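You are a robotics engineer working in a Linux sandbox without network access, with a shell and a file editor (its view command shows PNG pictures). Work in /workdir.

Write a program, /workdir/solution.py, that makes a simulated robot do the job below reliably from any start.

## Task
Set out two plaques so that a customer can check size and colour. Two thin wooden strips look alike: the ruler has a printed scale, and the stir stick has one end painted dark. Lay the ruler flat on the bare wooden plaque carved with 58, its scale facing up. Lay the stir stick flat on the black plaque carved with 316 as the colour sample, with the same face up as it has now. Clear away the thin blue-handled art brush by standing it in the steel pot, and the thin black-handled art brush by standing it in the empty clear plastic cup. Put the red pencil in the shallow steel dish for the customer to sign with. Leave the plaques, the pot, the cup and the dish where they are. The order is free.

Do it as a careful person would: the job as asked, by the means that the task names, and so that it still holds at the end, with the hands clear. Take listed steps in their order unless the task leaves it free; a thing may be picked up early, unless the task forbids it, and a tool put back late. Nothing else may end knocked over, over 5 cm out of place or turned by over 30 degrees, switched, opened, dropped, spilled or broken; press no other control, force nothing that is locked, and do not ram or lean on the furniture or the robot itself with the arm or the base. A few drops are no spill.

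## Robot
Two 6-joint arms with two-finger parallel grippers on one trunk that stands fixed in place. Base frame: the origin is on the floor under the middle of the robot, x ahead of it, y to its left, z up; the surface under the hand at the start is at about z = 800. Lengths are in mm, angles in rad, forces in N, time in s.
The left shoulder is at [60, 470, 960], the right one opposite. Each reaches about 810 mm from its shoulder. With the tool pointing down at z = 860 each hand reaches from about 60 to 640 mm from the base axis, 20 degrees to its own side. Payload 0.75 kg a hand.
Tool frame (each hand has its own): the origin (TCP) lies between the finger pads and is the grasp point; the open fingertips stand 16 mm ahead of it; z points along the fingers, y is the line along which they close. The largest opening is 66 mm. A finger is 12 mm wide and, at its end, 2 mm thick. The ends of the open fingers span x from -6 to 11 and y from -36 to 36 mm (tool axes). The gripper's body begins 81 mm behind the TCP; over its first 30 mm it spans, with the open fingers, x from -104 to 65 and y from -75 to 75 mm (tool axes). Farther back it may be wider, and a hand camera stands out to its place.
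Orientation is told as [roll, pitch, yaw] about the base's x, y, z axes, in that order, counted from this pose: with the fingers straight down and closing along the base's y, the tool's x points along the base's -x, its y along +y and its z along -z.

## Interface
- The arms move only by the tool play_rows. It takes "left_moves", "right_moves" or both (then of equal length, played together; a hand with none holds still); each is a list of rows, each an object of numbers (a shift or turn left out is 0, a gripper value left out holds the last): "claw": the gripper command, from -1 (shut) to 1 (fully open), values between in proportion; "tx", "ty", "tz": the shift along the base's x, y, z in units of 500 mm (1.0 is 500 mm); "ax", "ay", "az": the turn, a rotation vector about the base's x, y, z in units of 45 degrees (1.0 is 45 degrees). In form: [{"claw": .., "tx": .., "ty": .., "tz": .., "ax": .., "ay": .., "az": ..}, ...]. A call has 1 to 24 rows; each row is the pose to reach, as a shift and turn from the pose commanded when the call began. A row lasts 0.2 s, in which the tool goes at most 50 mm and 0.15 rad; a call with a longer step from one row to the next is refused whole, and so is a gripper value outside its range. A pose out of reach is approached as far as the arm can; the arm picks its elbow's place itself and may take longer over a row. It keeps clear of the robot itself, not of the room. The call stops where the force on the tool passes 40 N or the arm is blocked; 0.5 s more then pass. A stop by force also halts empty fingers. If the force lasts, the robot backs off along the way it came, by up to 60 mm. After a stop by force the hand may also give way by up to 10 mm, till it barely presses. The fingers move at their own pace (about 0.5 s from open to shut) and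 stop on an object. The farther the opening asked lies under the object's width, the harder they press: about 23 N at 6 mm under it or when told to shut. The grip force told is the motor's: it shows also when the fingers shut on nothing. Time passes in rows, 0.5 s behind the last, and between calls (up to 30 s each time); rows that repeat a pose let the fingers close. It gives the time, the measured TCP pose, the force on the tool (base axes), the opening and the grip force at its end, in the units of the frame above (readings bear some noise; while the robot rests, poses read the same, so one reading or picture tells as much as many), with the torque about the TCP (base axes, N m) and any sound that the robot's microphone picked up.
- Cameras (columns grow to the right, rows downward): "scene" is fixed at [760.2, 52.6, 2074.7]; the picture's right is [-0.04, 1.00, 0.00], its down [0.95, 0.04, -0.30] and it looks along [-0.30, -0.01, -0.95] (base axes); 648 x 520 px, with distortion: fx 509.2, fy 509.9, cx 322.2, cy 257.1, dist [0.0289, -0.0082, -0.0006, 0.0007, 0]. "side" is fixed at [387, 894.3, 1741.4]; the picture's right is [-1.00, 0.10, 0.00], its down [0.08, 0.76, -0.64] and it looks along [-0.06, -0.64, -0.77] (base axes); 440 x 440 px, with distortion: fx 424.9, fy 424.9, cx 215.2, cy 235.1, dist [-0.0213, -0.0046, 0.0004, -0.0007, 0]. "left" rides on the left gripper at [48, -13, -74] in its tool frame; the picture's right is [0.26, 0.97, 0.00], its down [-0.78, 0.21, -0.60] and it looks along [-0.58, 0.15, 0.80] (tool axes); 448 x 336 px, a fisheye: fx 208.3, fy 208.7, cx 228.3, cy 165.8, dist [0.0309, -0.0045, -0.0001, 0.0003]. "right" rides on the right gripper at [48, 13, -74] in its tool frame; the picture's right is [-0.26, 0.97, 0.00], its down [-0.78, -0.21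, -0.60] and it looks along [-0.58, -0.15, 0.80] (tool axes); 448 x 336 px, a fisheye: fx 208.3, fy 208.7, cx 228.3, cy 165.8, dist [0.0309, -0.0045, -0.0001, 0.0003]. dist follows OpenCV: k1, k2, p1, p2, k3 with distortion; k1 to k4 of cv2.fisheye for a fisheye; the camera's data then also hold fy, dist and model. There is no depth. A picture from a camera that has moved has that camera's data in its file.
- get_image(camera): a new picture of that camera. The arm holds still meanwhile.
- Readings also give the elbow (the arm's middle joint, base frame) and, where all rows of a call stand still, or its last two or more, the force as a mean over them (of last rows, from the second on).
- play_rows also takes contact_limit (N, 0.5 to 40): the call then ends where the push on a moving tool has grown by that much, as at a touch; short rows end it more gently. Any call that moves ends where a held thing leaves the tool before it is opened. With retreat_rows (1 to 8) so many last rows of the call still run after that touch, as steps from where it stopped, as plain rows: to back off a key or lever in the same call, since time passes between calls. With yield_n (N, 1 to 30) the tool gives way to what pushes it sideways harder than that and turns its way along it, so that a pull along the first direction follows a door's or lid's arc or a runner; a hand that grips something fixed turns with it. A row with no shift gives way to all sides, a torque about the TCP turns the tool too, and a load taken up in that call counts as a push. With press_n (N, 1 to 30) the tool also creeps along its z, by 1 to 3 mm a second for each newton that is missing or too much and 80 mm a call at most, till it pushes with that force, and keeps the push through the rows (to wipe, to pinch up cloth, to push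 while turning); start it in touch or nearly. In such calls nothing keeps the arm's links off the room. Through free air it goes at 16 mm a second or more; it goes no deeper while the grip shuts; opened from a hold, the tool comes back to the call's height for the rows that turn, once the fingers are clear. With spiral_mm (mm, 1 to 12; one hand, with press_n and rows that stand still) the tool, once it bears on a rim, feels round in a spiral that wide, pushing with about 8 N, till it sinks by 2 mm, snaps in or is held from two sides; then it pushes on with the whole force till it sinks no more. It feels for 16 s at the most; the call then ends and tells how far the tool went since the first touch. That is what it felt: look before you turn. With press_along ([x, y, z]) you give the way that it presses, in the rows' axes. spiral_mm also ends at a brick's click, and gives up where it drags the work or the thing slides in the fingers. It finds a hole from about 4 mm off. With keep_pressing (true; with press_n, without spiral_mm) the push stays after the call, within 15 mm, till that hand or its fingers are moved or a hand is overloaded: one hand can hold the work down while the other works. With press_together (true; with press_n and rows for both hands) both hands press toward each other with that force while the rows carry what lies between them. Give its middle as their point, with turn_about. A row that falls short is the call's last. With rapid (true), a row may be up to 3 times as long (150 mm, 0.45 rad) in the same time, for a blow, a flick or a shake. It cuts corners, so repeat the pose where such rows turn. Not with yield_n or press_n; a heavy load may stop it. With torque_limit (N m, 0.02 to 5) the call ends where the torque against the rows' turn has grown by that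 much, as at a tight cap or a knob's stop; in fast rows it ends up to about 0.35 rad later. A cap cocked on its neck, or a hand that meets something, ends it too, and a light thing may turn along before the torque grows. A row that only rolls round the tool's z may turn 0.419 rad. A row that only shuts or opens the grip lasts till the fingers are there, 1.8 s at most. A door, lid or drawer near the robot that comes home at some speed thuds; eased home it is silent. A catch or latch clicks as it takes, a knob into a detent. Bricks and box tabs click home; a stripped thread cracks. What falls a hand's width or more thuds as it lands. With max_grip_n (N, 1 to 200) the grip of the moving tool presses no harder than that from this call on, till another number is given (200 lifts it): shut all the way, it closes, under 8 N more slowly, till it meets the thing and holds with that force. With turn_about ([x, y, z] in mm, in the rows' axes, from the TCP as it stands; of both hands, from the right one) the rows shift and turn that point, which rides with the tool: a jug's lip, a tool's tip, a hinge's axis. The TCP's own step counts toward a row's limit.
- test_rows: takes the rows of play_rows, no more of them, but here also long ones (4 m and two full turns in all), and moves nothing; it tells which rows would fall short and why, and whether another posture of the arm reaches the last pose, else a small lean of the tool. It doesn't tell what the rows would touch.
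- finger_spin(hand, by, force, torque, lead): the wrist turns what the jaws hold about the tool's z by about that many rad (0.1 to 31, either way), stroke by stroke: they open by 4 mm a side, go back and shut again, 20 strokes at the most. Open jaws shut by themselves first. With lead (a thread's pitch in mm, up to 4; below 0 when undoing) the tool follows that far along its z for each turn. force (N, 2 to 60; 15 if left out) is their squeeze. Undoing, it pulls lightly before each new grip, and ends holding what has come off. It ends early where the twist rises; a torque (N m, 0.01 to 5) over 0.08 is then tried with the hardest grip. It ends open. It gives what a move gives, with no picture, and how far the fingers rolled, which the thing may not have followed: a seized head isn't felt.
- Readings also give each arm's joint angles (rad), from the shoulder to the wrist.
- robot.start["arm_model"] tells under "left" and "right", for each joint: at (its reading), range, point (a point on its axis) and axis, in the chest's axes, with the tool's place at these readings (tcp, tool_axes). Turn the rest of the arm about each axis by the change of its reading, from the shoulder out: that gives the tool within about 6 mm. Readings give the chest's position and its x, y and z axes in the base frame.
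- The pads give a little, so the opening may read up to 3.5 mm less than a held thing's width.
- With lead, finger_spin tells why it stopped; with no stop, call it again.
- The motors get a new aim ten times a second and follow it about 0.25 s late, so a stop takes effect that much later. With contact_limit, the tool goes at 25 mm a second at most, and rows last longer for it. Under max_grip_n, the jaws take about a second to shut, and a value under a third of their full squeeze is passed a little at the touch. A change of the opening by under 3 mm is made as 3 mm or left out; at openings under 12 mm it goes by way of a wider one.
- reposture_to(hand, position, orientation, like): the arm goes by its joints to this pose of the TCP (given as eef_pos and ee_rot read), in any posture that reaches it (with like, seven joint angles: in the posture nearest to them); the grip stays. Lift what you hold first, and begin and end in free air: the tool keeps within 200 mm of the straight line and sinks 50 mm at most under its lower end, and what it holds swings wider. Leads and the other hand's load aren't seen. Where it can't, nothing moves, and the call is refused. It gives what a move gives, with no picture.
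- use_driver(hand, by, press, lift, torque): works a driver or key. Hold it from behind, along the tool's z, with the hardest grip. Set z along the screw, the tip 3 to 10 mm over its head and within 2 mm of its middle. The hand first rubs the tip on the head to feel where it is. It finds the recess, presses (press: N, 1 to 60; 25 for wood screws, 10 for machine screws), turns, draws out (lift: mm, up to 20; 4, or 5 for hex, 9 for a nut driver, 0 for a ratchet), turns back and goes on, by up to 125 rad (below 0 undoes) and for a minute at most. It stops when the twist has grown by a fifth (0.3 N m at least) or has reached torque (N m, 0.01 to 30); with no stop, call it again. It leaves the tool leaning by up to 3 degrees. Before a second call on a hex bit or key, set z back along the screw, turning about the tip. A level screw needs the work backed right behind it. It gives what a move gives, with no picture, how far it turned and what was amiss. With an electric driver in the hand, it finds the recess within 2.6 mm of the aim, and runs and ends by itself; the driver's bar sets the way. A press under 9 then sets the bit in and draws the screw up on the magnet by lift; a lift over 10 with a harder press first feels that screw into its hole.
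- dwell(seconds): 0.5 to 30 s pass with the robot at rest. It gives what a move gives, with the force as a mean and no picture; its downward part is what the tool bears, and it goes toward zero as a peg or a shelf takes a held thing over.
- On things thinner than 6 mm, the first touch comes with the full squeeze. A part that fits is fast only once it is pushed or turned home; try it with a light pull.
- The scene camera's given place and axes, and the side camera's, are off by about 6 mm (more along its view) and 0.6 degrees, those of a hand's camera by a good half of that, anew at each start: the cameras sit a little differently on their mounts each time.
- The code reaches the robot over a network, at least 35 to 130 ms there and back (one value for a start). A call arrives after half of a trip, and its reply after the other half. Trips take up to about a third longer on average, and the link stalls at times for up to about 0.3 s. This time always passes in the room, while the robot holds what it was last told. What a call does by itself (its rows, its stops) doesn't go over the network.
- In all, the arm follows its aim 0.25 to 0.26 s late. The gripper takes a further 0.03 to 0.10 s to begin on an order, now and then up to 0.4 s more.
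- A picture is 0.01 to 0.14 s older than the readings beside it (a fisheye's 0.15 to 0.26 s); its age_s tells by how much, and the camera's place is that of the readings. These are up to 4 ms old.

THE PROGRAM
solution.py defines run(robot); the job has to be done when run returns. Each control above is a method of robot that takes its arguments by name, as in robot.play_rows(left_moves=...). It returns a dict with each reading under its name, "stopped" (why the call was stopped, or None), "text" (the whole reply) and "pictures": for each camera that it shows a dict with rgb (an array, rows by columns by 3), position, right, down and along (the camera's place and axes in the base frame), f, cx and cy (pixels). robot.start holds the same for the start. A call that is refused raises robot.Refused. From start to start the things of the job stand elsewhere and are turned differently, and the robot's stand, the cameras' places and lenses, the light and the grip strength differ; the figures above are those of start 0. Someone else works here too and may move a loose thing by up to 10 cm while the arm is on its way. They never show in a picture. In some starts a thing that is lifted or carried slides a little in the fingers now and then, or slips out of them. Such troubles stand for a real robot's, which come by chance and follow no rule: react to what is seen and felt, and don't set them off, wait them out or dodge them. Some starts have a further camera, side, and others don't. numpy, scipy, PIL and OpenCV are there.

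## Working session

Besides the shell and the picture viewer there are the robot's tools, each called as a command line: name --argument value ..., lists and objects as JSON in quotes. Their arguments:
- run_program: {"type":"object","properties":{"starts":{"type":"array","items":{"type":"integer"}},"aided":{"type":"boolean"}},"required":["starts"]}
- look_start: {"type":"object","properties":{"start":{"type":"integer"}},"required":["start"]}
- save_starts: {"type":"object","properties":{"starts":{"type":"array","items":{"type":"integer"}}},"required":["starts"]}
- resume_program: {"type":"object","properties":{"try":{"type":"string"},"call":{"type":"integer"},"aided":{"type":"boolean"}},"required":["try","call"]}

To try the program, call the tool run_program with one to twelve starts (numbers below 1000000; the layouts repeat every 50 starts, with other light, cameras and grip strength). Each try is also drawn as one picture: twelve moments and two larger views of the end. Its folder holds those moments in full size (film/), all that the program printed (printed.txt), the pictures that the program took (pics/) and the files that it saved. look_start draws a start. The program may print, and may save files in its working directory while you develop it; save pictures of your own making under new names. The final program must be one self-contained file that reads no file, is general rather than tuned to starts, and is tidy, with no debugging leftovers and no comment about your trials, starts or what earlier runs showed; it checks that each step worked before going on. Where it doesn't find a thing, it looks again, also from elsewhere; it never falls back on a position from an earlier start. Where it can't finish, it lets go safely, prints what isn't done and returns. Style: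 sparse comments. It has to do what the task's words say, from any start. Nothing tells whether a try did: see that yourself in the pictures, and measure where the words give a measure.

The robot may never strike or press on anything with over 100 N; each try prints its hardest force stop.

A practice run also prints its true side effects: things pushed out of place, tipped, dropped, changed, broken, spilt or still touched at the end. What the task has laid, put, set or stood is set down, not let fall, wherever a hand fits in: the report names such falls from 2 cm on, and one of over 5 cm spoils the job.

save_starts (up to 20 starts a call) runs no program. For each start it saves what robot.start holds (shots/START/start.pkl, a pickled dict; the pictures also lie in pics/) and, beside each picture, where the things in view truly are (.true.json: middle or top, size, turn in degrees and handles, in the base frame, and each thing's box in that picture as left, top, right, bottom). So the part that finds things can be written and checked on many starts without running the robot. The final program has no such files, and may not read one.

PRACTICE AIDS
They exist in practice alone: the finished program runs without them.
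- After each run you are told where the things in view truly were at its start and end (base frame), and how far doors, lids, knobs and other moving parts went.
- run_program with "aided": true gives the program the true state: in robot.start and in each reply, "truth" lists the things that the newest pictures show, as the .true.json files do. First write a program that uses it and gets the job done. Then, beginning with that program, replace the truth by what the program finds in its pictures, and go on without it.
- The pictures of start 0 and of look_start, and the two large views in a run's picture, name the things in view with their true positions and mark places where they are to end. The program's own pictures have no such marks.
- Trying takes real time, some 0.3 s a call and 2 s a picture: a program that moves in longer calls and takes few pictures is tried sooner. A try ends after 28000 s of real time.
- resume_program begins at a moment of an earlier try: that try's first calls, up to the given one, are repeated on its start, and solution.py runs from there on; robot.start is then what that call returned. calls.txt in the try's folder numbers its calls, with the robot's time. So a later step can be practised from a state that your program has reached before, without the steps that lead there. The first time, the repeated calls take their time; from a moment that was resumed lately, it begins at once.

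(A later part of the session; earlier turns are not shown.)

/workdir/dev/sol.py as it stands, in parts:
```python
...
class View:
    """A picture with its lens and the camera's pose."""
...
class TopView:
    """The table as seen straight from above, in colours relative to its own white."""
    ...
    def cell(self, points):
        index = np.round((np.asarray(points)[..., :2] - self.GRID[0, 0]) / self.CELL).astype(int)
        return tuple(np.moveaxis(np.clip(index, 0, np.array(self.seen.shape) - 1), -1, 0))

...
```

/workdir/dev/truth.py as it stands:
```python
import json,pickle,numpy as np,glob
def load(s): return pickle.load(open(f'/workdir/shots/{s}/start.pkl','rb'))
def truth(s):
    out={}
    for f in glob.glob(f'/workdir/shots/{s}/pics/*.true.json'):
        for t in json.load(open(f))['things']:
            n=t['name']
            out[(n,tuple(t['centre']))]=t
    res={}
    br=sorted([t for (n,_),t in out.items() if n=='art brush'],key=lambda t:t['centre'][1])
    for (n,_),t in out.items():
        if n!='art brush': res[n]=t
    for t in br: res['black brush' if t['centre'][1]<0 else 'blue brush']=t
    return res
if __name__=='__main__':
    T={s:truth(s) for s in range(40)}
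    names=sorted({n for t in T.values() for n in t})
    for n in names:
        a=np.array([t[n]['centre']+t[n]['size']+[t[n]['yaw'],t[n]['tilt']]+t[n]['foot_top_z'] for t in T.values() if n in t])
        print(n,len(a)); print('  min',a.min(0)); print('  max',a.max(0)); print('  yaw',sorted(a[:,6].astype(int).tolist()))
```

```bash
cd /workdir; cat src/a_geometry.py src/e_plan.py
```

```text
"""Lays the ruler and the stir stick on their plaques, stands the brushes and puts the pencil in the dish.

The scene camera finds the things. The hand cameras follow their edges, which also tells where the
hands truly are, and every grasp and release is steered by that. Lengths in mm, angles in rad.
"""
import collections
import contextlib
import copy
import dataclasses
import functools
import itertools

import cv2
import numpy as np
from scipy import ndimage, optimize
from scipy.spatial.transform import Rotation

TABLE = 800.0
UP = np.array([0.0, 0.0, 1.0])
DOWN = np.diag([-1.0, 1.0, -1.0])
SIDE = {"left": -1, "right": 1}


# ---------------------------------------------------------------- geometry

def rot(vector):
    return Rotation.from_rotvec(vector).as_matrix()


def turn_of(matrix):
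    return Rotation.from_matrix(np.array(matrix)).as_rotvec()


def rot_about(axis, angle):
    i, j = (axis + 1) % 3, (axis + 2) % 3
    R = np.zeros(np.shape(angle) + (3, 3))
    R[..., axis, axis] = 1
    R[..., i, i] = R[..., j, j] = np.cos(angle)
    R[..., j, i], R[..., i, j] = np.sin(angle), -np.sin(angle)
    return R


rot_x, rot_y, rot_z = (functools.partial(rot_about, axis) for axis in range(3))


def norm(vector):
    return np.linalg.norm(vector, axis=-1)


def unit(vector):
    return vector / np.maximum(norm(vector), 1e-9)[..., None]


def dots(a, b):
    return (a * b).sum(-1)


def ramp(value, low, high):
    return np.clip((value - float(low)) / float(high - low), 0, 1)


def vectors(*parts):
    return np.stack(np.broadcast_arrays(*parts), -1).astype(float)


def combinations(*choices):
    return np.array(list(itertools.product(*choices)), float).T


class Pose:
    """A place and three axes, the columns of R; or an array of such poses."""

    def __init__(self, p, R):
        self.p = np.asarray(p, float)
        self.R = np.broadcast_to(R, self.p.shape + (3,))

    def __getitem__(self, index):
        return Pose(self.p[index], self.R[index])

    def __matmul__(self, inner):
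        return Pose(self.p + dots(self.R, inner.p[..., None, :]), self.R @ inner.R)

    @property
    def yaw(self):
        return np.arctan2(self.R[..., 1, 0], self.R[..., 0, 0])

    def inverse(self):
        back = np.swapaxes(self.R, -1, -2)
        return Pose(-dots(back, self.p[..., None, :]), back)

    def place(self, points):
        return np.asarray(points) @ np.swapaxes(self.R, -1, -2) + (self.p if self.p.ndim == 1 else self.p[..., None, :])

    def local(self, points):
        return (np.asarray(points) - self.p) @ self.R

    def shifted(self, shift):
        return Pose(self.p + shift, self.R)

    def twisted(self, twist):
        return Pose(self.p + twist[:3], rot(twist[3:]) @ self.R)

    def twist_to(self, end):
        return np.r_[end.p - self.p, turn_of(end.R @ self.R.T)]


class View:
    """A picture with its lens and the camera's pose."""

    def __init__(self, picture):
        self.rgb = picture["rgb"].astype(np.float32)
        self.pose = Pose(picture["position"], Rotation.from_matrix(
            np.column_stack([picture["right"], picture["down"], picture["along"]])).as_matrix())
        self.focal = np.array([picture["f"], picture.get("fy", picture["f"])])
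        self.middle = np.array([picture["cx"], picture["cy"]])
        self.dist = np.r_[picture.get("dist", []), np.zeros(5)]
        self.fisheye = picture.get("model") == "fisheye"

    def at(self, pose):
        view = copy.copy(self)
        view.pose = pose
        return view

    def project(self, points):
        x, y, z = np.moveaxis(self.pose.local(points), -1, 0)
        k = self.dist
        if self.fisheye:
            r = np.maximum(np.hypot(x, y), 1e-9)
            angle = np.minimum(np.arctan2(r, z), 1.7)
            scale = angle * np.polyval([k[3], k[2], k[1], k[0], 1], angle ** 2) / r
            u, v = x * scale, y * scale
        else:
            a, b = (np.clip(c / np.maximum(z, 1), -1.5, 1.5) for c in (x, y))
            r2 = a * a + b * b
            scale = np.polyval([k[4], k[1], k[0], 1], r2)
            u = a * scale + 2 * k[2] * a * b + k[3] * (r2 + 2 * a * a)
            v = b * scale + k[2] * (r2 + 2 * b * b) + 2 * k[3] * a * b
        return np.stack([u, v], -1) * self.focal + self.middle

    def shows(self, pixels, margin=4):
        size = np.array(self.rgb.shape[1::-1])
        inside = ((pixels > margin) & (pixels < size - 1 - margin)).all(-1)
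        if self.fisheye:
            inside &= np.linalg.norm(pixels - self.middle, axis=-1) < size[0] / 2 - margin
        return inside

    def colours(self, pixels):
        flat = pixels.reshape(len(pixels), -1, 2).astype(np.float32)
        colours = cv2.remap(self.rgb, flat[..., 0], flat[..., 1], cv2.INTER_LINEAR, borderMode=cv2.BORDER_REPLICATE)
        return colours.reshape(*pixels.shape[:-1], 3)

    def changes(self, earlier, points):
        """From 0 to 1, how much each point looks unlike it did in an earlier picture of the same camera."""
        difference = copy.copy(self)
        difference.rgb = cv2.GaussianBlur(self.rgb - earlier.rgb, (0, 0), 0.8)
        grain = np.median(norm(difference.rgb))
        return ramp(norm(difference.colours(self.project(points))), 2 * grain + 4, 3 * grain + 9)


# ---------------------------------------------------------------- the arms' kinematics and shape

UPPER_ARM, FOREARM, HAND, BEND = 305.9, 300.0, 199.7, 0.1974
LOWEST, HIGHEST = np.array([[-2.0, -1.5, 0.62, -2.0, 0.4, -2.8], [2.0, 1.12, 2.95, 2.0, 2.08, 2.8]])
JOINT_ENDS = np.array([[-3.0, -1.75, 0.1, -3.0, -1.75, -3.0], [3.0, 1.19, 3.05, 3.0, 2.15, 3.0]])
FINGERTIP = np.array([3.7, 0, 16.3])


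def other(hand):
    return "left" if hand == "right" else "right"


def shoulder(hand):
    return np.array([60.0, -470.0 * SIDE[hand], 960.0])


def skeleton(hand, joints):
    """The elbow, the wrist and the tool's pose."""
    q, side = np.moveaxis(joints, -1, 0), SIDE[hand]
    fore = rot_z(side * q[0]) @ rot_y(q[1] + q[2])
    elbow = shoulder(hand) + UPPER_ARM * (rot_z(side * q[0]) @ rot_y(q[1] + BEND))[..., 2]
    wrist = elbow + FOREARM * fore[..., 2]
    R = fore @ rot_z(side * q[3]) @ rot_y(q[4]) @ rot_z(side * q[5])
    return elbow, wrist, Pose(wrist + HAND * R[..., 2], R)


def tool_at(hand, joints):
    return skeleton(hand, joints)[2]


def joints_for(hand, tool):
    """The joint angles for a tool pose; the arm is stretched out toward one that is too far."""
    wrist, side = tool.p - HAND * tool.R[..., 2] - shoulder(hand), SIDE[hand]
    bend = np.arccos(np.clip((dots(wrist, wrist) - UPPER_ARM ** 2 - FOREARM ** 2) / (2 * UPPER_ARM * FOREARM), -1, 1))
    lean = np.arctan2(norm(wrist[..., :2]), wrist[..., 2]) - np.arctan2(FOREARM * np.sin(bend), UPPER_ARM + FOREARM * np.cos(bend))
    heading = np.arctan2(wrist[..., 1], wrist[..., 0])
    M = rot_y(-lean - bend) @ rot_z(-heading) @ tool.R
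    return vectors(side * heading, lean - BEND, bend + BEND, side * np.arctan2(M[..., 1, 2], M[..., 0, 2]),
                   np.arccos(np.clip(M[..., 2, 2], -1, 1)), side * np.arctan2(M[..., 2, 1], -M[..., 2, 0]))


def strain(joints):
    """What a posture costs; infinite outside the range in which the arm works well."""
    beyond = np.maximum(np.stack([(1.15 - joints[..., 2]) / 0.25, (0.8 - joints[..., 4]) / 0.25,
                                  (np.abs(joints[..., 5]) - 2.4) / 0.3, np.abs(joints[..., 3]) / 1.5]), 0)
    return np.where(((joints > LOWEST) & (joints < HIGHEST)).all(-1), (beyond ** 2).sum(0), np.inf)


def gripper_balls(opening):
    """Balls (x, y, z, radius) that cover the gripper, in the tool frame."""
    finger = np.array([[0, 1.4, 15, 1.4], [3.7, 1.4, 15, 1.4], [7.4, 1.4, 15, 1.4], [-1, 3, 8, 3], [7, 3, 8, 3],
                       [-2.5, 5, -2, 5], [7, 5, -2, 5], [-4, 8, -15, 8], [7, 8, -15, 8], [-5, 14, -32, 14],
                       [8, 14, -32, 14], [-8, 20, -58, 21], [8, 20, -58, 21], [8, 38, -58, 20]]) + [0, opening / 2, 0, 0]
    body = [[0, y, -100, 27] for y in (-54, -27, 0, 27, 54)] + [
        [45, -14, -88, 24], [45, 14, -88, 24], [42, 0, -122, 28], [-50, 0, -116, 30], [-80, -10, -106, 28],
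        [-80, 10, -106, 28], [0, 0, -130, 42], [0, 0, -165, 42]]
    return np.vstack([finger, finger * [1, -1, 1, 1], body])


def arm_balls(hand, joints, opening):
    """The middles and radii of balls that cover the gripper and the forearm."""
    elbow, wrist, tool = skeleton(hand, joints)
    balls = gripper_balls(opening)
    fore = wrist[..., None, :] + np.linspace(0, 1, 9)[:, None] * (elbow - wrist)[..., None, :]
    return np.concatenate([tool.place(balls[:, :3]), fore], -2), np.r_[balls[:, 3], [42] * 9]


def first_hit(eye, rays, middles, radii):
    """How far each ray runs before it meets one of the balls."""
    along = rays @ (middles - eye).T
    hit = (dots(middles - eye, middles - eye) - along ** 2 < radii ** 2) & (along > 0)
    return np.where(hit, along, np.inf).min(1)


# ---------------------------------------------------------------- choosing grasps, places and ways

HOVER = 100.0
PARKED = {hand: Pose([105, -225 * side, 1100], rot_z(1.39 * side) @ DOWN) for hand, side in SIDE.items()}


class Setback(Exception):
    """A step did not work out, so the table has to be looked over again."""


@dataclasses.dataclass
class Plan:
    """grasp: the tool in the thing's frame; goal: the thing in the target's frame; entry: from there to the way in."""

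    cost: float
    hand: str
    thing: Thing
    target: Thing
    grasp: Pose
    goal: Pose
    entry: np.ndarray
    drag: bool = False


def jaw_gap(thing):
    return thing.width + (16 if isinstance(thing, Slab) else 19)


def is_deep(target):
    return isinstance(target, Vessel) and target.height > target.rim


def table_spot(pose):
    spot = Thing("table")
    spot.pose = pose
    return spot


def cheapest(plans):
    return min(filter(None, plans), key=lambda plan: plan.cost, default=None)


def grasps(thing, target):
    """Tool poses in the thing's frame, with the fingertips on the ground, and what each costs."""
    pitches = np.radians([-30, -20, -10, 0, 10, 20, 30])
    if isinstance(thing, Slab):
        spot, pitch, turn = combinations(np.arange(-120, 121, 15), pitches * 0.75, (0, np.pi))
        cost = (spot / 25) ** 2 + (pitch / 0.1) ** 2
    elif is_deep(target):
        spot, pitch, turn = combinations((25, 35, 45, 55, 65), pitches, (0, np.pi))
        cost = ((spot - 45) / 12) ** 2 + (pitch / 0.3) ** 2 + 4 * (turn == 0)
    else:
        spot, pitch, turn = combinations(np.arange(-50, 51, 12.5), pitches, (0, np.pi))
        cost = ((spot + 15 * np.cos(turn)) / 22) ** 2 + (pitch / 0.25) ** 2
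    R = rot_z(turn) @ rot_y(pitch) @ DOWN
    return Pose(vectors(spot, 0, 4.9 * np.abs(np.sin(pitch))) - R @ FINGERTIP, R), cost


def goals(thing, target):
    """Poses in the target's frame at which to let the thing go, the ways in and what each costs."""
    if isinstance(target, Slab):
        along, across, tilt, turn = combinations((-20, 0, 20), np.arange(-30, 31, 10), np.radians(np.arange(-21, 22, 7)), (0, np.pi))
        poses = Pose(vectors(along, across, target.height + 2.5 + (thing.width / 2 + 7) * np.abs(np.sin(tilt))), rot_x(tilt) @ rot_z(turn))
        return poses, vectors(0 * along, 0, 35), (along / 25) ** 2 + (across / 16) ** 2 + (tilt / 0.2) ** 2
    if not isinstance(target, Vessel):
        return Pose([[0, 0, 2]], np.eye(3)), vectors(0, 0, [35]), np.zeros(1)
    headings = np.linspace(0, 2 * np.pi, 24, endpoint=False)
    if is_deep(target):
        heading, turn = combinations(headings, [0])
        foot, depth = np.array([13 - target.foot, 0, 12]), target.height - 12
        slope = np.arctan2(depth, target.foot + target.rim - 30)
        entry = rot_z(heading) @ np.array([-0.7 * foot[0], 0, depth + 30])
    else:
        heading, turn = combinations(headings, (0, np.pi))
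        foot = np.array([22 - target.foot, 0, 12])
        slope = np.arctan2(target.height - 3, target.foot + target.rim - 24)
        entry = vectors(0 * heading, 0, target.height + 15)
    leaning = Pose(rot_z(heading) @ foot, rot_z(heading) @ rot_y(-slope))
    return leaning @ Pose(vectors(thing.length / 2, 0 * turn, -thing.height / 2), rot_z(turn)), entry, 0 * heading


def between(start, end, step):
    """Poses along the straight line, without the first."""
    twist = start.twist_to(end)
    count = int(norm(twist[:3]) / step) + 1
    return [start.twisted(twist * share) for share in np.arange(1, count + 1) / count]


def stack(poses):
    return Pose(np.stack([pose.p for pose in poses]), np.stack([pose.R for pose in poses]))


def sweep(hand, stops, shift, turn):
    """Joint angles from stop to stop, in steps that move the tool by no more than shift and turn."""
    steps = []
    for start, end in zip(stops, stops[1:]):
        tools = tool_at(hand, np.linspace(start, end, 13))
        turns = np.arccos(np.clip((dots(tools.R[1:], tools.R[:-1]).sum(-1) - 1) / 2, -1, 1))
        count = int(12 * max(norm(np.diff(tools.p, axis=0)).max() / shift, turns.max() / turn)) + 1
        steps += list(np.linspace(start, end, count + 1)[1:])
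    return np.array(steps)


def raised(hand, tool, height):
    """The pose lifted to that height, drawn in and tilted as far as the arm's reach and joints ask."""
    wrist = tool.p + (height - tool.p[2]) * UP - HAND * tool.R[:, 2] - shoulder(hand)
    excess = max(0, norm(wrist[:2]) - np.sqrt(max(590 ** 2 - wrist[2] ** 2, 0)))
    joints = joints_for(hand, Pose(np.r_[tool.p[:2] - excess * unit(wrist[:2]), height], tool.R))
    return tool_at(hand, np.minimum(joints, HIGHEST + 0.03))


def crowding(gap):
    return np.where(gap > 2.5, (np.maximum(16 - gap, 0) / 4) ** 2, np.inf)


class Planner:
    def __init__(self, world):
        self.world = world
        self.setbacks = collections.Counter()
        self.rng = np.random.default_rng(0)

    def gaps(self, points, ignore=()):
        """How far each point is from the things and from the robot's platform."""
        gaps = np.hypot(np.maximum(points[..., 0] - 175, 0), np.maximum(points[..., 2] - 835, 0))
        for thing in self.world.known():
            if thing not in ignore and not isinstance(thing, Border):
                gaps = np.minimum(gaps, thing.distance(points))
        return gaps

    def clearance(self, hand, joints, opening, thing=None, grip=None, touching=None):
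        """The narrowest gap in each posture. The fingertips and their load may meet the table and what is in touching."""
        middles, radii = arm_balls(hand, joints, opening)
        big = radii > 10
        fine, fine_radii, bulk = middles[..., ~big, :], radii[~big], middles[..., big, :]
        if grip:
            load, load_radii = thing.balls()
            fine = np.concatenate([fine, (tool_at(hand, joints) @ grip).place(load)], -2)
            fine_radii = np.r_[fine_radii, load_radii]
        fine_gaps = self.gaps(fine, (thing, touching))
        if touching is None:
            fine_gaps = np.minimum(fine_gaps, fine[..., 2] - TABLE)
        idle, idle_radii = self.world.arm(other(hand))
        bulk_gaps = np.minimum.reduce([
            self.gaps(bulk, [thing]), bulk[..., 2] - TABLE,
            np.hypot(np.maximum(norm(bulk[..., :2] - shoulder(hand)[:2]) - 65, 0), np.maximum(bulk[..., 2] - 990, 0)),
            (norm(bulk[..., None, :] - idle[idle_radii > 22]) - idle_radii[idle_radii > 22]).min(-1) - 15])
        return np.minimum((fine_gaps - fine_radii).min(-1), (bulk_gaps - radii[big]).min(-1) - 3)

    def bed(self, thing):
        """The plaque on which a thing lies flat, or else the thing itself."""
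        plaques = [under for under in self.world.known() if getattr(under, "jagged", 0) and thing.pose.R[2, 2] > 0.995
                   and thing.pose.p[2] > TABLE + under.height - 3 and under.distance(thing.pose.p) < 10]
        return plaques[0] if plaques else thing

    def descent_cost(self, hand, thing, tools, opening):
        steps = tools[:, None].shifted(np.outer([0, 12, 30, 60, HOVER], UP))
        joints = joints_for(hand, steps)
        gap = self.clearance(hand, joints, opening, thing, touching=self.bed(thing)).min(-1)
        tips = tools.place(FINGERTIP + np.outer([-0.5, 0.5], [0, opening, 0]))[..., 2].min(-1)
        possible = np.isfinite(strain(joints[:, 3])) & (tips > TABLE - 2)
        return crowding(gap) + strain(joints[:, 0]) + np.where(possible, 0, np.inf)

    def delivery_cost(self, hand, thing, target, tool, grip, entry):
        way_in = joints_for(hand, tool.shifted(np.outer(np.linspace(0, 1, 6), entry)))
        way_out = joints_for(hand, tool.shifted(np.outer([0, -25, -50], tool.R[:, 2])))
        gap = min(self.clearance(hand, way_in, thing.width, thing, grip, target).min(),
                  self.clearance(hand, way_out, jaw_gap(thing) + 10, thing, touching=target).min())
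        return crowding(gap - 4) + 0.3 * strain(way_in).max() + 0.1 * strain(way_out).max()

    def deliveries(self, hand, thing, target, holds, costs):
        """The cheapest plan that takes one of these grasps on to the target."""
        poses, entries, goal_costs = goals(thing, target)
        tools = (target.pose @ poses)[None] @ holds[:, None]
        joints = joints_for(hand, tools)
        swing = np.abs(joints - joints_for(hand, thing.pose @ holds)[:, None])[..., 3:].sum(-1)
        total = costs[:, None] + goal_costs + strain(joints) + 0.25 * swing
        best = None
        for index in np.argsort(total, axis=None)[:500]:
            i, j = np.unravel_index(index, total.shape)
            if total[i, j] >= (best.cost if best else np.inf):
                break
            cost = total[i, j] + self.delivery_cost(hand, thing, target, tools[i, j], holds[i].inverse(), target.pose.R @ entries[j])
            if cost < (best.cost if best else np.inf):
                best = Plan(cost, hand, thing, target, holds[i], poses[j], entries[j])
        return best

    def direct(self, thing, target):
        holds, costs = grasps(thing, target)
        costs += self.rng.uniform(0, 3, len(costs)) * max(self.setbacks[thing] - 1, 0)
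        plans = []
        for hand in SIDE:
            usable = np.flatnonzero(np.isfinite(strain(joints_for(hand, thing.pose @ holds))))
            if len(usable):
                total = costs[usable] + self.descent_cost(hand, thing, thing.pose @ holds[usable], jaw_gap(thing))
                plans.append(self.deliveries(hand, thing, target, holds[usable], total))
        return cheapest(plans)

    def onward(self, hand, target):
        """The plan for a thing that is already in the hand."""
        return self.deliveries(hand, self.world.held[hand], target, stack([self.world.grip(hand).inverse()]), np.zeros(1))

    def free_spots(self, thing, top):
        """Empty places on the table for the thing, each as a target, with the room around it."""
        x, y, yaw = combinations(np.arange(260, 521, 30), np.arange(-560, 561, 30), np.radians(np.arange(0, 360, 30)))
        poses = Pose(vectors(x, y, TABLE), rot_z(yaw))
        points = poses.place(thing.balls()[0][::2])
        room = np.minimum(self.gaps(points, [thing]), top.room(thing)[top.cell(points)]).min(-1)
        return poses[room > 14], room[room > 14]

    def set_down(self, hand, top, near):
        """The plan that lays the held thing on a free spot."""
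        poses, room = self.free_spots(self.world.held[hand], top)
        order = np.argsort(norm(poses.p - near) / 100 + (np.maximum(50 - room, 0) / 12) ** 2)
        return next(filter(None, (self.onward(hand, table_spot(poses[index])) for index in order[:400])), None)

    def direct_from(self, pose, thing, target):
        start, thing.pose = thing.pose, pose
        plan = self.direct(thing, target)
        thing.pose = start
        return plan

    def relay(self, thing, target, top):
        """The first leg of the cheapest way to the target by way of a free spot on the table."""
        poses, room = self.free_spots(thing, top)
        holds, costs = grasps(thing, target)
        nearest = min(SIDE, key=lambda hand: norm(shoulder(hand) - target.pose.p))
        first = min(SIDE, key=lambda hand: norm(shoulder(hand) - thing.pose.p))
        easiest = np.argsort(costs)[:4]
        rough = (strain(joints_for(nearest, poses[:, None] @ holds[easiest])) + costs[easiest]).min(-1)
        rough += (np.maximum(norm(poses.p - shoulder(first)) - 540, 0) / 25) ** 2 + (np.maximum(50 - room, 0) / 12) ** 2
        best = None
        for index in np.argsort(rough + norm(poses.p - thing.pose.p) / 300)[:25]:
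            leg = self.direct(thing, table_spot(poses[index]))
            rest = leg and self.direct_from(poses[index], thing, target)
            if rest:
                leg.cost += rest.cost + (max(50 - room[index], 0) / 12) ** 2 + 10
                best = cheapest([best, leg])
                if best.cost < 20:
                    break
        return best

    def drag(self, thing, target):
        """The plan that pulls a strip clear with the shut fingertips, where there is no room to grip it."""
        start, plans = Pose([*thing.pose.p[:2], TABLE], rot_z(thing.pose.yaw)), []
        turn, pitch = combinations((0, np.pi), (-0.2, 0, 0.2))
        R = start.R @ rot_z(turn) @ rot_y(pitch) @ DOWN
        tools = Pose(thing.pose.place(thing.height * UP) - R @ FINGERTIP, R)
        costs = {hand: self.descent_cost(hand, thing, tools, 0) + (pitch / 0.1) ** 2 for hand in SIDE}
        hand = min(SIDE, key=lambda hand: costs[hand].min())
        for x, y in combinations((-45, 0, 45), (-40, -22, 0, 22, 40)).T:
            end = start @ Pose([x, y, 0], np.eye(3))
            gaps = [self.gaps(pose.place(thing.balls()[0]), [thing]).min() for pose in [start] + between(start, end, 10)]
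            rest = min(gaps) > min(gaps[0] - 1, 4) and end.p[0] > 265 and self.direct_from(end, thing, target)
            if rest and np.isfinite(costs[hand].min()):
                press = thing.pose.inverse() @ tools[costs[hand].argmin()]
                cost = costs[hand].min() + rest.cost + np.hypot(x, y) / 15 + 25
                plans.append(Plan(cost, hand, thing, target, press, end, end.p - start.p, drag=True))
        return cheapest(plans)

    def plan(self, thing, target, top):
        plan = self.direct(thing, target)
        if not plan or plan.cost > 18:
            plan = cheapest([plan, self.relay(thing, target, top)])
        if not plan and isinstance(thing, Slab):
            plan = self.drag(thing, target)
        return plan

    def route(self, hand, end, opening):
        """Tool poses that lead to the end through free air, as low as is safe."""
        world = self.world
        start, thing = world.tool(hand), world.held[hand]
        best, lowest = None, np.inf
        for rise in (None, 0, 25, 55, 90, 130, 180, 240, 300):
            stops = [end]
            if rise is not None:
                up, over = (raised(hand, pose, max(start.p[2], end.p[2]) + rise) for pose in (start, end))
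                stops = between(start, up, 40) + [over] + between(over, end, 40)
            joints = sweep(hand, joints_for(hand, stack([start] + stops)), 14, 0.08)
            gaps = self.clearance(hand, joints, opening, thing, thing and world.grip(hand))
            cost = ((np.maximum(28 - gaps, 0) / 10) ** 4).sum() / 4 + (rise or 0) / 25 + 0.3 * (rise is not None)
            if cost < lowest and gaps.min() > min(3, gaps[0] - 2, gaps[-1] - 2) and joints[:, 4].min() > 0.15:
                best, lowest = stops, cost
        if best is None:
            raise Setback("no free way")
        return best
```

```bash
cd /workdir/dev; cat trace.py m.py ok.py snap2.py load2.py build.py
```

```text
# ======== development tracing
import pickle, time, traceback
np.set_printoptions(linewidth=250, suppress=True, precision=1)
_LOG, _CALLS, _STATE = [], [], {}
_TN = {'pot': 'brush pot', 'cup': 'mixing cup', 'dish': 'steel parts dish', 'blue brush': 'art brush', 'black brush': 'art brush'}
def _log(*a): _LOG.append(f"[{len(_CALLS)}] " + ' '.join(map(str, a)))
class _Proxy:
    def __init__(s, r): s._r = r; s.start = r.start; s.Refused = r.Refused
    def __getattr__(s, n):
        def f(**k):
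            r = getattr(s._r, n)(**k); _CALLS.append((n, k, r)); _STATE['r'] = r
            if n == 'play_rows':
                _STATE['move'] = r
                for l in r['text'].split('\n'):
                    if 'reach' in l or not l.startswith(('clock', 'left', 'right', 'chest', 'truth', 'taken', 'stops so far')) and l.strip(): _log('TEXT', l[:300])
                if 'press_n' in k:
                    h = 'left' if 'left_moves' in k else 'right'; _log(' press', r[h + '_eef_pos'], r[h + '_force'], r[h + '_opening'], r['clock'])
            return r
        return f
def _truth(t):
    T = [x for x in _STATE.get('r', {}).get('truth', []) if x['name'] == _TN.get(t.name, t.name)]
    return min(T, key=lambda x: norm(np.array(x['centre']) - t.pose.p), default=None)
def _wrap(cls, name, after=None, before=None):
    old = getattr(cls, name)
    def new(s, *a, **k):
        if before: before(s, *a, **k)
        r = old(s, *a, **k)
        if after: after(s, r, *a, **k)
        return r
    setattr(cls, name, new)
def _b_look(w, cam, v, *a, **k): _STATE['tool'] = {h: w.tool(h) for h in SIDE}
def _a_look(w, r, cam, v, *a, **k):
    o = ''
    for h in SIDE:
        if h == cam:
            d = _STATE['tool'][h].twist_to(w.tool(h)); o += f" d{h[0]} {d[:3]}{np.degrees(d[3:])}"
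        t = w.held[h]
        if t and h == cam:
            g = w.x[w.at[h, 'grip']]; o += f" grip {g[:3]}{np.degrees(g[3:])}"; x = _truth(t)
            if x: o += f" est-true {t.pose.place([0, 0, t.height / 2]) - x['centre']} tilt {np.degrees(np.arcsin(t.pose.R[2, 0])):.0f}/{x['tilt']} yaw {np.degrees(np.arctan2(t.pose.R[1, 0], t.pose.R[0, 0])):.0f}/{x['yaw']}"
    _log('look', cam, ' '.join(f"{(n if isinstance(n, str) else 'e').replace(' ', '')[:7]}:{x.found:.0f}/{x.expected:.0f}" for n, x in r.items() if x.expected), o)
    if 'search' in _STATE and r['all'].expected:
        s, (off, firm) = _STATE['search']; im = cv2.resize(v.rgb.astype(np.uint8), None, fx=2, fy=2, interpolation=cv2.INTER_CUBIC)
        for u, a in zip(s.pixels, firm * (np.abs(off) < 1.6 * s.noise)): cv2.circle(im, tuple(((u + .5) * 2 - .5).round().astype(int).tolist()), 1, (0, 255, 0) if a > .3 else (255, 0, 0), -1)
        _STATE.setdefault('ims', {})[len(_CALLS)] = cv2.imencode('.jpg', im[..., ::-1])[1]
_wrap(World, 'look', _a_look, _b_look)
_wrap(EdgeSearch, 'nearest_edges', lambda s, r, *a: _STATE.update(search=(s, r)))
def _a_follow(a, r, poses, *x, **k):
    d = poses[-1].twist_to(a.tool); m = _STATE['move']
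    _log(' move', a.hand[0], 'P' if k.get('pressing') else '', poses[-1].p.round(), 'err', d[:3], np.degrees(d[3:]), 'F', m[a.hand + '_force'], 'o', a.opening, 't', m['clock'])
_wrap(Arm, 'follow', _a_follow)
_wrap(Arm, 'touch', lambda a, r, p: _log(' touched', p.twist_to(a.tool)[:3]))
_wrap(Arm, 'set_opening', lambda a, r, o, **k: _log(' jaws', o, '->', a.opening, _STATE['move'][a.hand + '_grip_force'], a.tool.p, _STATE['move']['text'][-90:].replace('\n', ' ') if 'ound' in _STATE['move']['text'] else ''))
def _show(p):
    g = p.grasp
    return f"{p.thing.name}>{p.target.name} {p.hand} cost {p.cost:.0f} spot {g.place(FINGERTIP)[0]:.0f} pitch {np.degrees(np.arcsin(g.R[0, 2])):.0f} flip {int(g.R[0, 0] > 0)} goal {p.goal.p}"
_wrap(Job, 'pick', before=lambda j, p, *a: _log('PICK', _show(p)))
_wrap(Job, 'deliver', before=lambda j, p: _log('DELIVER', _show(p)))
_wrap(Job, 'drag', before=lambda j, p: _log('DRAG', _show(p), p.entry))
_wrap(TopView, 'long_things', lambda t, r, *a: r and _log('FOUND', {k: np.round(v, 2).tolist() for k, v in r.items()}))
_wrap(TopView, 'vessel', lambda t, r, v: _log('FOUND', v.name, np.round(r, 2).tolist()))
_wrap(View, 'changes', lambda v, r, e, p: p.shape[1] < 100 and _STATE.setdefault('shares', []).append(f"{r.mean(-1).max():.2f}"))
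_wrap(World, 'seat', lambda w, r, t, p: _log('SEAT', t.name, r.p[2].round(1), np.degrees(turn_of(r.R))))
def _a_survey(j, r, *a, **k):
    o = []
    for t in j.things.values():
        x = t.pose and _truth(t)
        if x: o.append(f"{t.name[:7]}{'*' * t.settled} {(t.pose.p[:2] - x['centre'][:2]).round()}")
        elif not t.pose: o.append(t.name + ' LOST')
    _log('SURVEY', ' '.join(o), 'shares', *_STATE.pop('shares', []))
_wrap(Job, 'survey', _a_survey)
_init = Setback.__init__
def _sb(s, *a): _init(s, *a); _log('SETBACK', *a)
Setback.__init__ = _sb
_run = run
def run(robot):
    t0 = time.process_time()
    try:
        _run(_Proxy(robot))
    except Exception:
        _log(traceback.format_exc()); print(traceback.format_exc())
    finally:
        _log('cpu', time.process_time() - t0)
        open('log.txt', 'w').write('\n'.join(_LOG) + '\n')
        pickle.dump((robot.start, _CALLS, _STATE.get('ims')), open('calls.pkl', 'wb'))
import pickle,sys,cv2,numpy as np
st,calls,ims=pickle.load(open('/workdir/runs/'+sys.argv[1]+'/calls.pkl','rb')); out=[]
W=int(sys.argv[2])
for a in sys.argv[3:]:
    raw=a.endswith('r'); i=int(a.rstrip('r'))
    im=list(calls[i-1][2]['pictures'].values())[0]['rgb'][...,::-1] if raw or i not in ims else cv2.imdecode(ims[i],1)
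    im=cv2.resize(im,(W,W*3//4),interpolation=cv2.INTER_AREA if im.shape[1]>W else cv2.INTER_CUBIC); cv2.putText(im,a,(4,16),0,.6,(0,255,255),2); out.append(im)
n=max(1,1344//W); out+=[out[0]*0]*(-len(out)%n)
cv2.imwrite('/workdir/view/h.png',np.vstack([np.hstack(out[i:i+n]) for i in range(0,len(out),n)]))
import sys,glob,re
# one line of setbacks and notable events per run
for d in sys.argv[1:]:
    L=open(d+'/log.txt').read().split('\n')
    ev=[l for l in L if re.search('SETBACK|DRAG|Traceback|LOST|>table.* cost',l) and 'DELIVER' not in l]
    F=max([abs(float(m.group(1))) for l in L for m in [re.search(r'(?:F|press \[[^\]]*\]) \[[^,]*,[^,]*, ([^\]]*)\]',l)] if m])
    print(d.split('/')[-1],'Fz',F,'|',' | '.join(e[:70] for e in ev))
"""Replays runs with their own solution.py and stores the world before each look."""
import pickle,sys,os,importlib.util,numpy as np
for run in sys.argv[1:]:
    d='/workdir/runs/'+run
    spec=importlib.util.spec_from_file_location('solution',d+'/solution.py'); S=importlib.util.module_from_spec(spec); sys.modules['solution']=S; spec.loader.exec_module(S)
    st,calls,_=pickle.load(open(d+'/calls.pkl','rb')); out=[]
    class R:
        start=st; i=0
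        class Refused(Exception): pass
        def __getattr__(s,n):
            def f(**k):
                m,kk,r=calls[R.i]
                if m!=n: raise KeyError('diverged')
                R.i+=1; return r
            return f
    old=S.World.look
    P=lambda p:p and (p.p.copy(),p.R.copy())
    def look(w,cam,v):
        out.append(dict(call=R.i,cam=cam,pic=calls[R.i-1][2]['pictures'][cam],truth=calls[R.i-1][2].get('truth'),x=w.x.copy(),P=w.P.copy(),openings=dict(w.openings),held={h:t and t.name for h,t in w.held.items()},
          things={t.name:(P(t.pose),P(t.seat),t.settled,t.length) for t in w.things.values()},**{k:{h:P(p) for h,p in getattr(w,k).items()} for k in ('readings','grips','mounts')}))
        return old(w,cam,v)
    S.World.look=look
    os.chdir('/workdir/runs/replay'); S.run(R()); pickle.dump(out,open(d+'/snap2.pkl','wb')); print(run,len(out),R.i,len(calls))
import pickle,glob
from sol import *
def world(s):
    Q=lambda p:p and Pose(*p)
    w=World({h:Q(p) for h,p in s['mounts'].items()}); w.x,w.P=s['x'].copy(),s['P'].copy(); w.openings=dict(s['openings'])
    w.readings={h:Q(p) for h,p in s['readings'].items()}; w.grips={h:Q(p) for h,p in s['grips'].items()}
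    w.held={h:n and w.things[n] for h,n in s['held'].items()}
    for n,(p,seat,settled,L) in s['things'].items():
        t=w.things[n]; t.pose,t.seat,t.settled=Q(p),Q(seat),settled
        if isinstance(t,Border): t.length=L
    return w
def snaps(pattern='*'):
    for f in sorted(glob.glob(f'/workdir/runs/{pattern}/snap2.pkl')):
        for s in pickle.load(open(f,'rb')): yield f.split('/')[-2],s
import glob,sys
def text(upto='z',extra=None):
    s=''.join(open(f).read() for f in sorted(glob.glob('/workdir/src/*.py')) if f.split('/')[-1][0]<=upto)
    return s+(open(extra).read() if extra else '')
if __name__=='__main__':
    s=text('z',sys.argv[1] if len(sys.argv)>1 else None).rstrip()+'\n'
    open('/workdir/solution.py','w').write(s); open('/workdir/dev/sol.py','w').write(text())
```

```bash
cd /workdir/dev; export OMP_NUM_THREADS=1; grep -n "FOUND\|SURVEY\|SETBACK\|PICK" ../runs/012_start37/log.txt | cut -c1-330 | head -50; python m.py 012_start37 672 91 91r
```

```text
4:[3] FOUND {'bare plaque': [0.91, 626.32, -340.44, 1.52], 'black plaque': [0.98, 606.17, 164.28, 1.57], 'ruler': [1.0, 488.15, -376.17, 1.68], 'stir stick': [0.99, 468.56, 168.27, 4.56], 'pencil': [0.96, 373.38, 14.58, 4.35], 'blue brush': [0.64, 356.4, 397.31, 1.52], 'black brush': [0.87, 387.09, -456.24, 4.24]}
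5:[3] FOUND dish [0.87, 495.0, 515.0, 0.0]
6:[3] FOUND pot [0.86, 500.0, -55.0, 0.0]
7:[3] FOUND cup [0.89, 360.0, -142.5, 0.0]
9:[3] SURVEY ruler [-1.  6.] stir st [-1.  6.] bare pl [-1.  3.] black p [-1.  4.] blue br [ 4. 66.] black b [-1.  5.] pencil [-1.  4.] pot [-0.  5.] cup [-0.  5.] dish [-1.  6.] shares
10:[3] PICK ruler>bare plaque right cost 1 spot 0 pitch 0 flip 1 goal [ 0.  10.  24.4]
40:[30] SURVEY ruler* [ -9. -19.] stir st [-1.  6.] bare pl [-1.  3.] black p [-1.  4.] blue br [ 4. 66.] black b [-0.  6.] pencil [-1.  4.] pot [-0.  4.] cup [-0.  4.] dish [-1.  6.] shares 0.98
41:[30] PICK stir stick>black plaque left cost 4 spot -15 pitch 0 flip 1 goal [20.  10.  26.5]
68:[54] SURVEY ruler* [ -2. -20.] stir st* [  4. -11.] bare pl [-2.  3.] black p [-1.  4.] blue br [ 3. 65.] black b [-1.  5.] pencil [-1.  3.] pot [-0.  3.] cup [0. 3.] dish [-2.  5.] shares 0.98 1.00
69:[54] PICK pencil>dish left cost 0 spot -12 pitch 0 flip 0 goal [-21.5  37.3  36.6]
80:[62] SETBACK the left arm did not finish a move (stopped in row 1 (left hand): the force on the tool passed its limit at 40 N (the readings are from after the stop); the commanded pose is now the measured one)
85:[66] SURVEY ruler* [ -2. -20.] stir st* [  4. -11.] bare pl [-2.  3.] black p [-1.  4.] blue br [ 3. 64.] black b [-0.  5.] pencil [0. 2.] pot [-0.  2.] cup [-0.  3.] dish [-2.  4.] shares 0.97 1.00
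86:[66] PICK pencil>dish left cost 0 spot -12 pitch 0 flip 0 goal [-21.5  37.3  36.6]
113:[89] SURVEY ruler* [ -2. -20.] stir st* [  4. -11.] bare pl [-2.  3.] black p [-1.  4.] blue br [ 3. 64.] black b [-0.  5.] pencil* [11.  4.] pot [-0.  2.] cup [0. 3.] dish [-2.  4.] shares 0.97 1.00 1.00
114:[89] PICK blue brush>pot left cost 6 spot 45 pitch 10 flip 1 goal [  7.7 -28.9 108.6]
117:[91] SETBACK the blue brush is not where it was
122:[95] SURVEY ruler* [-10. -19.] stir st* [  4. -11.] bare pl [-2.  3.] black p [-1.  4.] blue br [ 3. 64.] black b [-0.  5.] pencil* [2. 8.] pot [-0.  2.] cup [0. 3.] dish [-2.  4.] shares 0.97 1.00 1.00
123:[95] PICK blue brush>pot left cost 6 spot 45 pitch 10 flip 1 goal [  7.7 -28.9 108.6]
126:[97] SETBACK the blue brush is not where it was
131:[101] SURVEY ruler* [-10. -19.] stir st* [  4. -11.] bare pl [-2.  3.] black p [-1.  4.] blue br [ 3. 64.] black b [-0.  5.] pencil* [10.  1.] pot [-0.  2.] cup [0. 3.] dish [-2.  4.] shares 0.98 1.00 1.00
132:[101] PICK blue brush>pot left cost 6 spot 35 pitch 10 flip 1 goal [  7.7 -28.9 108.6]
135:[103] SETBACK the blue brush is not where it was
140:[107] SURVEY ruler* [-5.  0.] stir st* [  4. -11.] bare pl [-2.  3.] black p [-1.  4.] blue br [ 3. 64.] black b [-0.  5.] pencil* [2. 8.] pot [-0.  2.] cup [0. 3.] dish [-2.  4.] shares 0.97 1.00 1.00
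141:[107] PICK black brush>cup right cost 1 spot 45 pitch 0 flip 1 goal [ 11.9 -44.6 101. ]
170:[133] SURVEY ruler* [-5.  0.] stir st* [  4. -11.] bare pl [-2.  3.] black p [-1.  4.] blue br [ 3. 64.] black b* [-4. -4.] pencil* [ 8. -1.] pot [-0.  2.] cup [-0.  2.] dish [-2.  4.] shares 0.97 1.00 1.00 1.00
171:[133] PICK blue brush>pot left cost 10 spot 45 pitch 10 flip 1 goal [ 25.9 -15.  108.6]
174:[135] SETBACK the blue brush is not where it was
179:[139] SURVEY ruler* [ -2. -20.] stir st* [  4. -11.] bare pl [-2.  3.] black p [-1.  4.] blue br [ 3. 64.] black b* [-4. -4.] pencil* [11.  5.] pot [-0.  2.] cup [-0.  2.] dish [-2.  4.] shares 0.97 1.00 1.00 1.00
180:[139] PICK blue brush>pot left cost 7 spot 45 pitch 10 flip 1 goal [ 25.9 -15.  108.6]
183:[141] SETBACK the blue brush is not where it was
188:[145] SURVEY ruler* [-5.  0.] stir st* [  4. -11.] bare pl [-2.  3.] black p [-1.  4.] blue br [ 3. 64.] black b* [-4. -4.] pencil* [2. 8.] pot [-0.  2.] cup [0. 2.] dish [-2.  4.] shares 0.97 1.00 1.00 1.00
189:[145] PICK blue brush>pot left cost 6 spot 45 pitch 10 flip 1 goal [ 25.9 -15.  108.6]
192:[147] SETBACK the blue brush is not where it was
197:[151] SURVEY ruler* [-5.  0.] stir st* [  4. -11.] bare pl [-2.  3.] black p [-1.  4.] blue br [ 3. 64.] black b* [-4. -4.] pencil* [10.  2.] pot [-0.  2.] cup [0. 2.] dish [-2.  4.] shares 0.98 1.00 1.00 1.00
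198:[151] PICK blue brush>pot left cost 6 spot 45 pitch 10 flip 1 goal [ 25.9 -15.  108.6]
201:[153] SETBACK the blue brush is not where it was
206:[157] SURVEY ruler* [-5.  0.] stir st* [ 4. -1.] bare pl [-2.  3.] black p [-1.  4.] blue br [ 3. 64.] black b* [-4. -4.] pencil* [2. 8.] pot [-0.  2.] cup [0. 2.] dish [-2.  4.] shares 0.97 1.00 1.00 1.00
```

View /workdir/view/h.png

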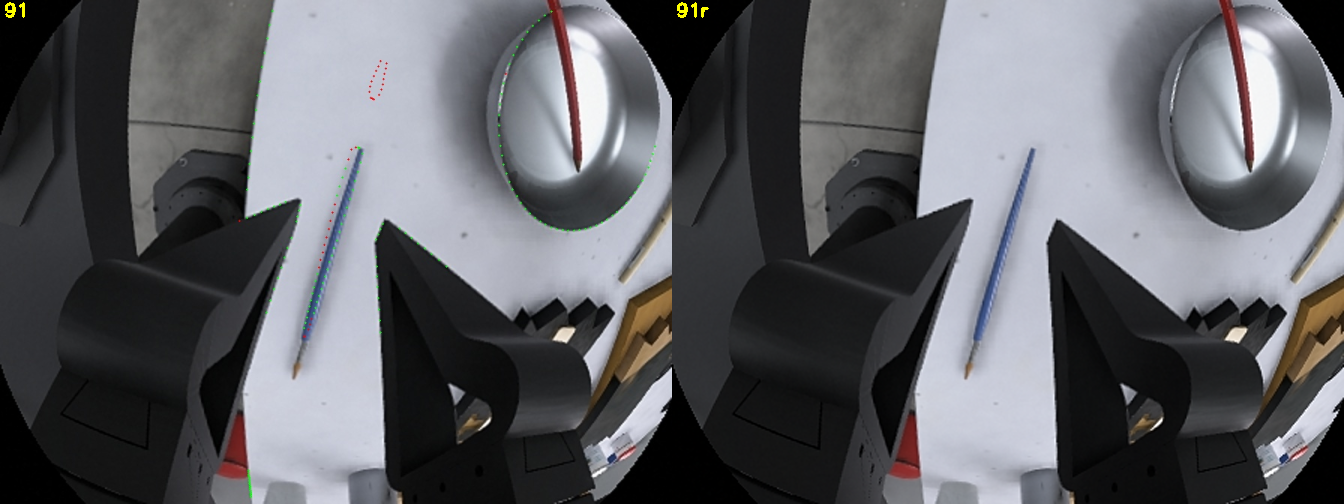

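```bash
cd /workdir/dev; export OMP_NUM_THREADS=1; cat c2.py; cat > c3.py <<'E'
import pickle,sys
from sol import *
st,calls,_=pickle.load(open('/workdir/runs/'+sys.argv[1]+'/calls.pkl','rb'))
r=calls[int(sys.argv[2])-1][2]; v=View(r['pictures']['scene']); top=TopView(v)
out=[]
for t in r['truth']:
    if t['name']=='art brush':
        print(t)
        i,j=top.cell(t['centre']); c=top.rgb[max(i-25,0):i+25,j-55:j+55]
        out.append(cv2.resize((np.clip(c*220,0,255)).astype(np.uint8)[...,::-1],(1100,500),interpolation=cv2.INTER_NEAREST))
cv2.imwrite('/workdir/view/h.png',np.vstack(out))
E
python c3.py 012_start37 3; cat tsearch.py
```

```text
import pickle,sys,numpy as np,cv2
from sol import *
st,calls,ims=pickle.load(open(sys.argv[1]+'/calls.pkl','rb'))
i=int(sys.argv[2]); v=View(calls[i-1][2]['pictures']['scene']); top=TopView(v)
T=make_things()
print({k:np.round(x,2).tolist() for k,x in top.long_things([t for t in T.values() if isinstance(t,(Slab,Rod))]).items()})
im=np.clip(top.rgb*220,0,255).astype(np.uint8)
cv2.imwrite('/workdir/view/h.png',cv2.resize(im[...,::-1],None,fx=2,fy=2,interpolation=cv2.INTER_CUBIC))
{'name': 'art brush', 'centre': [352.0, 333.0, 805.0], 'size': [225.0, 9.0, 10.0], 'yaw': -94.0, 'tilt': 0, 'foot_top_z': [800.0, 810.0]}
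{'name': 'art brush', 'centre': [387.0, -462.0, 805.0], 'size': [225.0, 9.0, 10.0], 'yaw': -116.0, 'tilt': 0, 'foot_top_z': [800.0, 810.0]}
import time,sys
from sol import *
from truth import load,truth
TN={'pot':'brush pot','cup':'mixing cup','dish':'steel parts dish'}
LONG=['ruler','stir stick','bare plaque','black plaque','blue brush','black brush','pencil']
if __name__=='__main__':
  th=make_things()
  for s in range(40):
    t0=time.time(); tv=TopView(View(load(s)['pictures']['scene'])); T=truth(s)
    f=tv.long_things(LONG); t1=time.time()
    for n in TN: f[n]=tv.vessel(th[n])
    E={n:np.array(v[1:3])-T[TN.get(n,n)]['centre'][:2] for n,v in f.items()}; med=np.median(list(E.values()),0)
    o=[]
    for n,v in f.items():
        dy=(np.degrees(v[3])-T[TN.get(n,n)]['yaw']+180)%360-180
        if n in TN: dy=0
        if n in('ruler','bare plaque','black plaque'): dy=(dy+90)%180-90
        e=np.linalg.norm(E[n]-med); o.append(f"{v[0]:.2f}/{e:3.0f}"+('*' if e>14 or abs(dy)>4 else ' '))
    b=[tv.border(a) for a in(0,1)]
    print(f'{s:2d}',' '.join(o),[None if x is None else (round(x[0][i]),round(np.degrees(x[0][2])),round(x[1])) for i,x in enumerate(b)],f'{t1-t0:.1f} {time.time()-t1:.1f}')
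```

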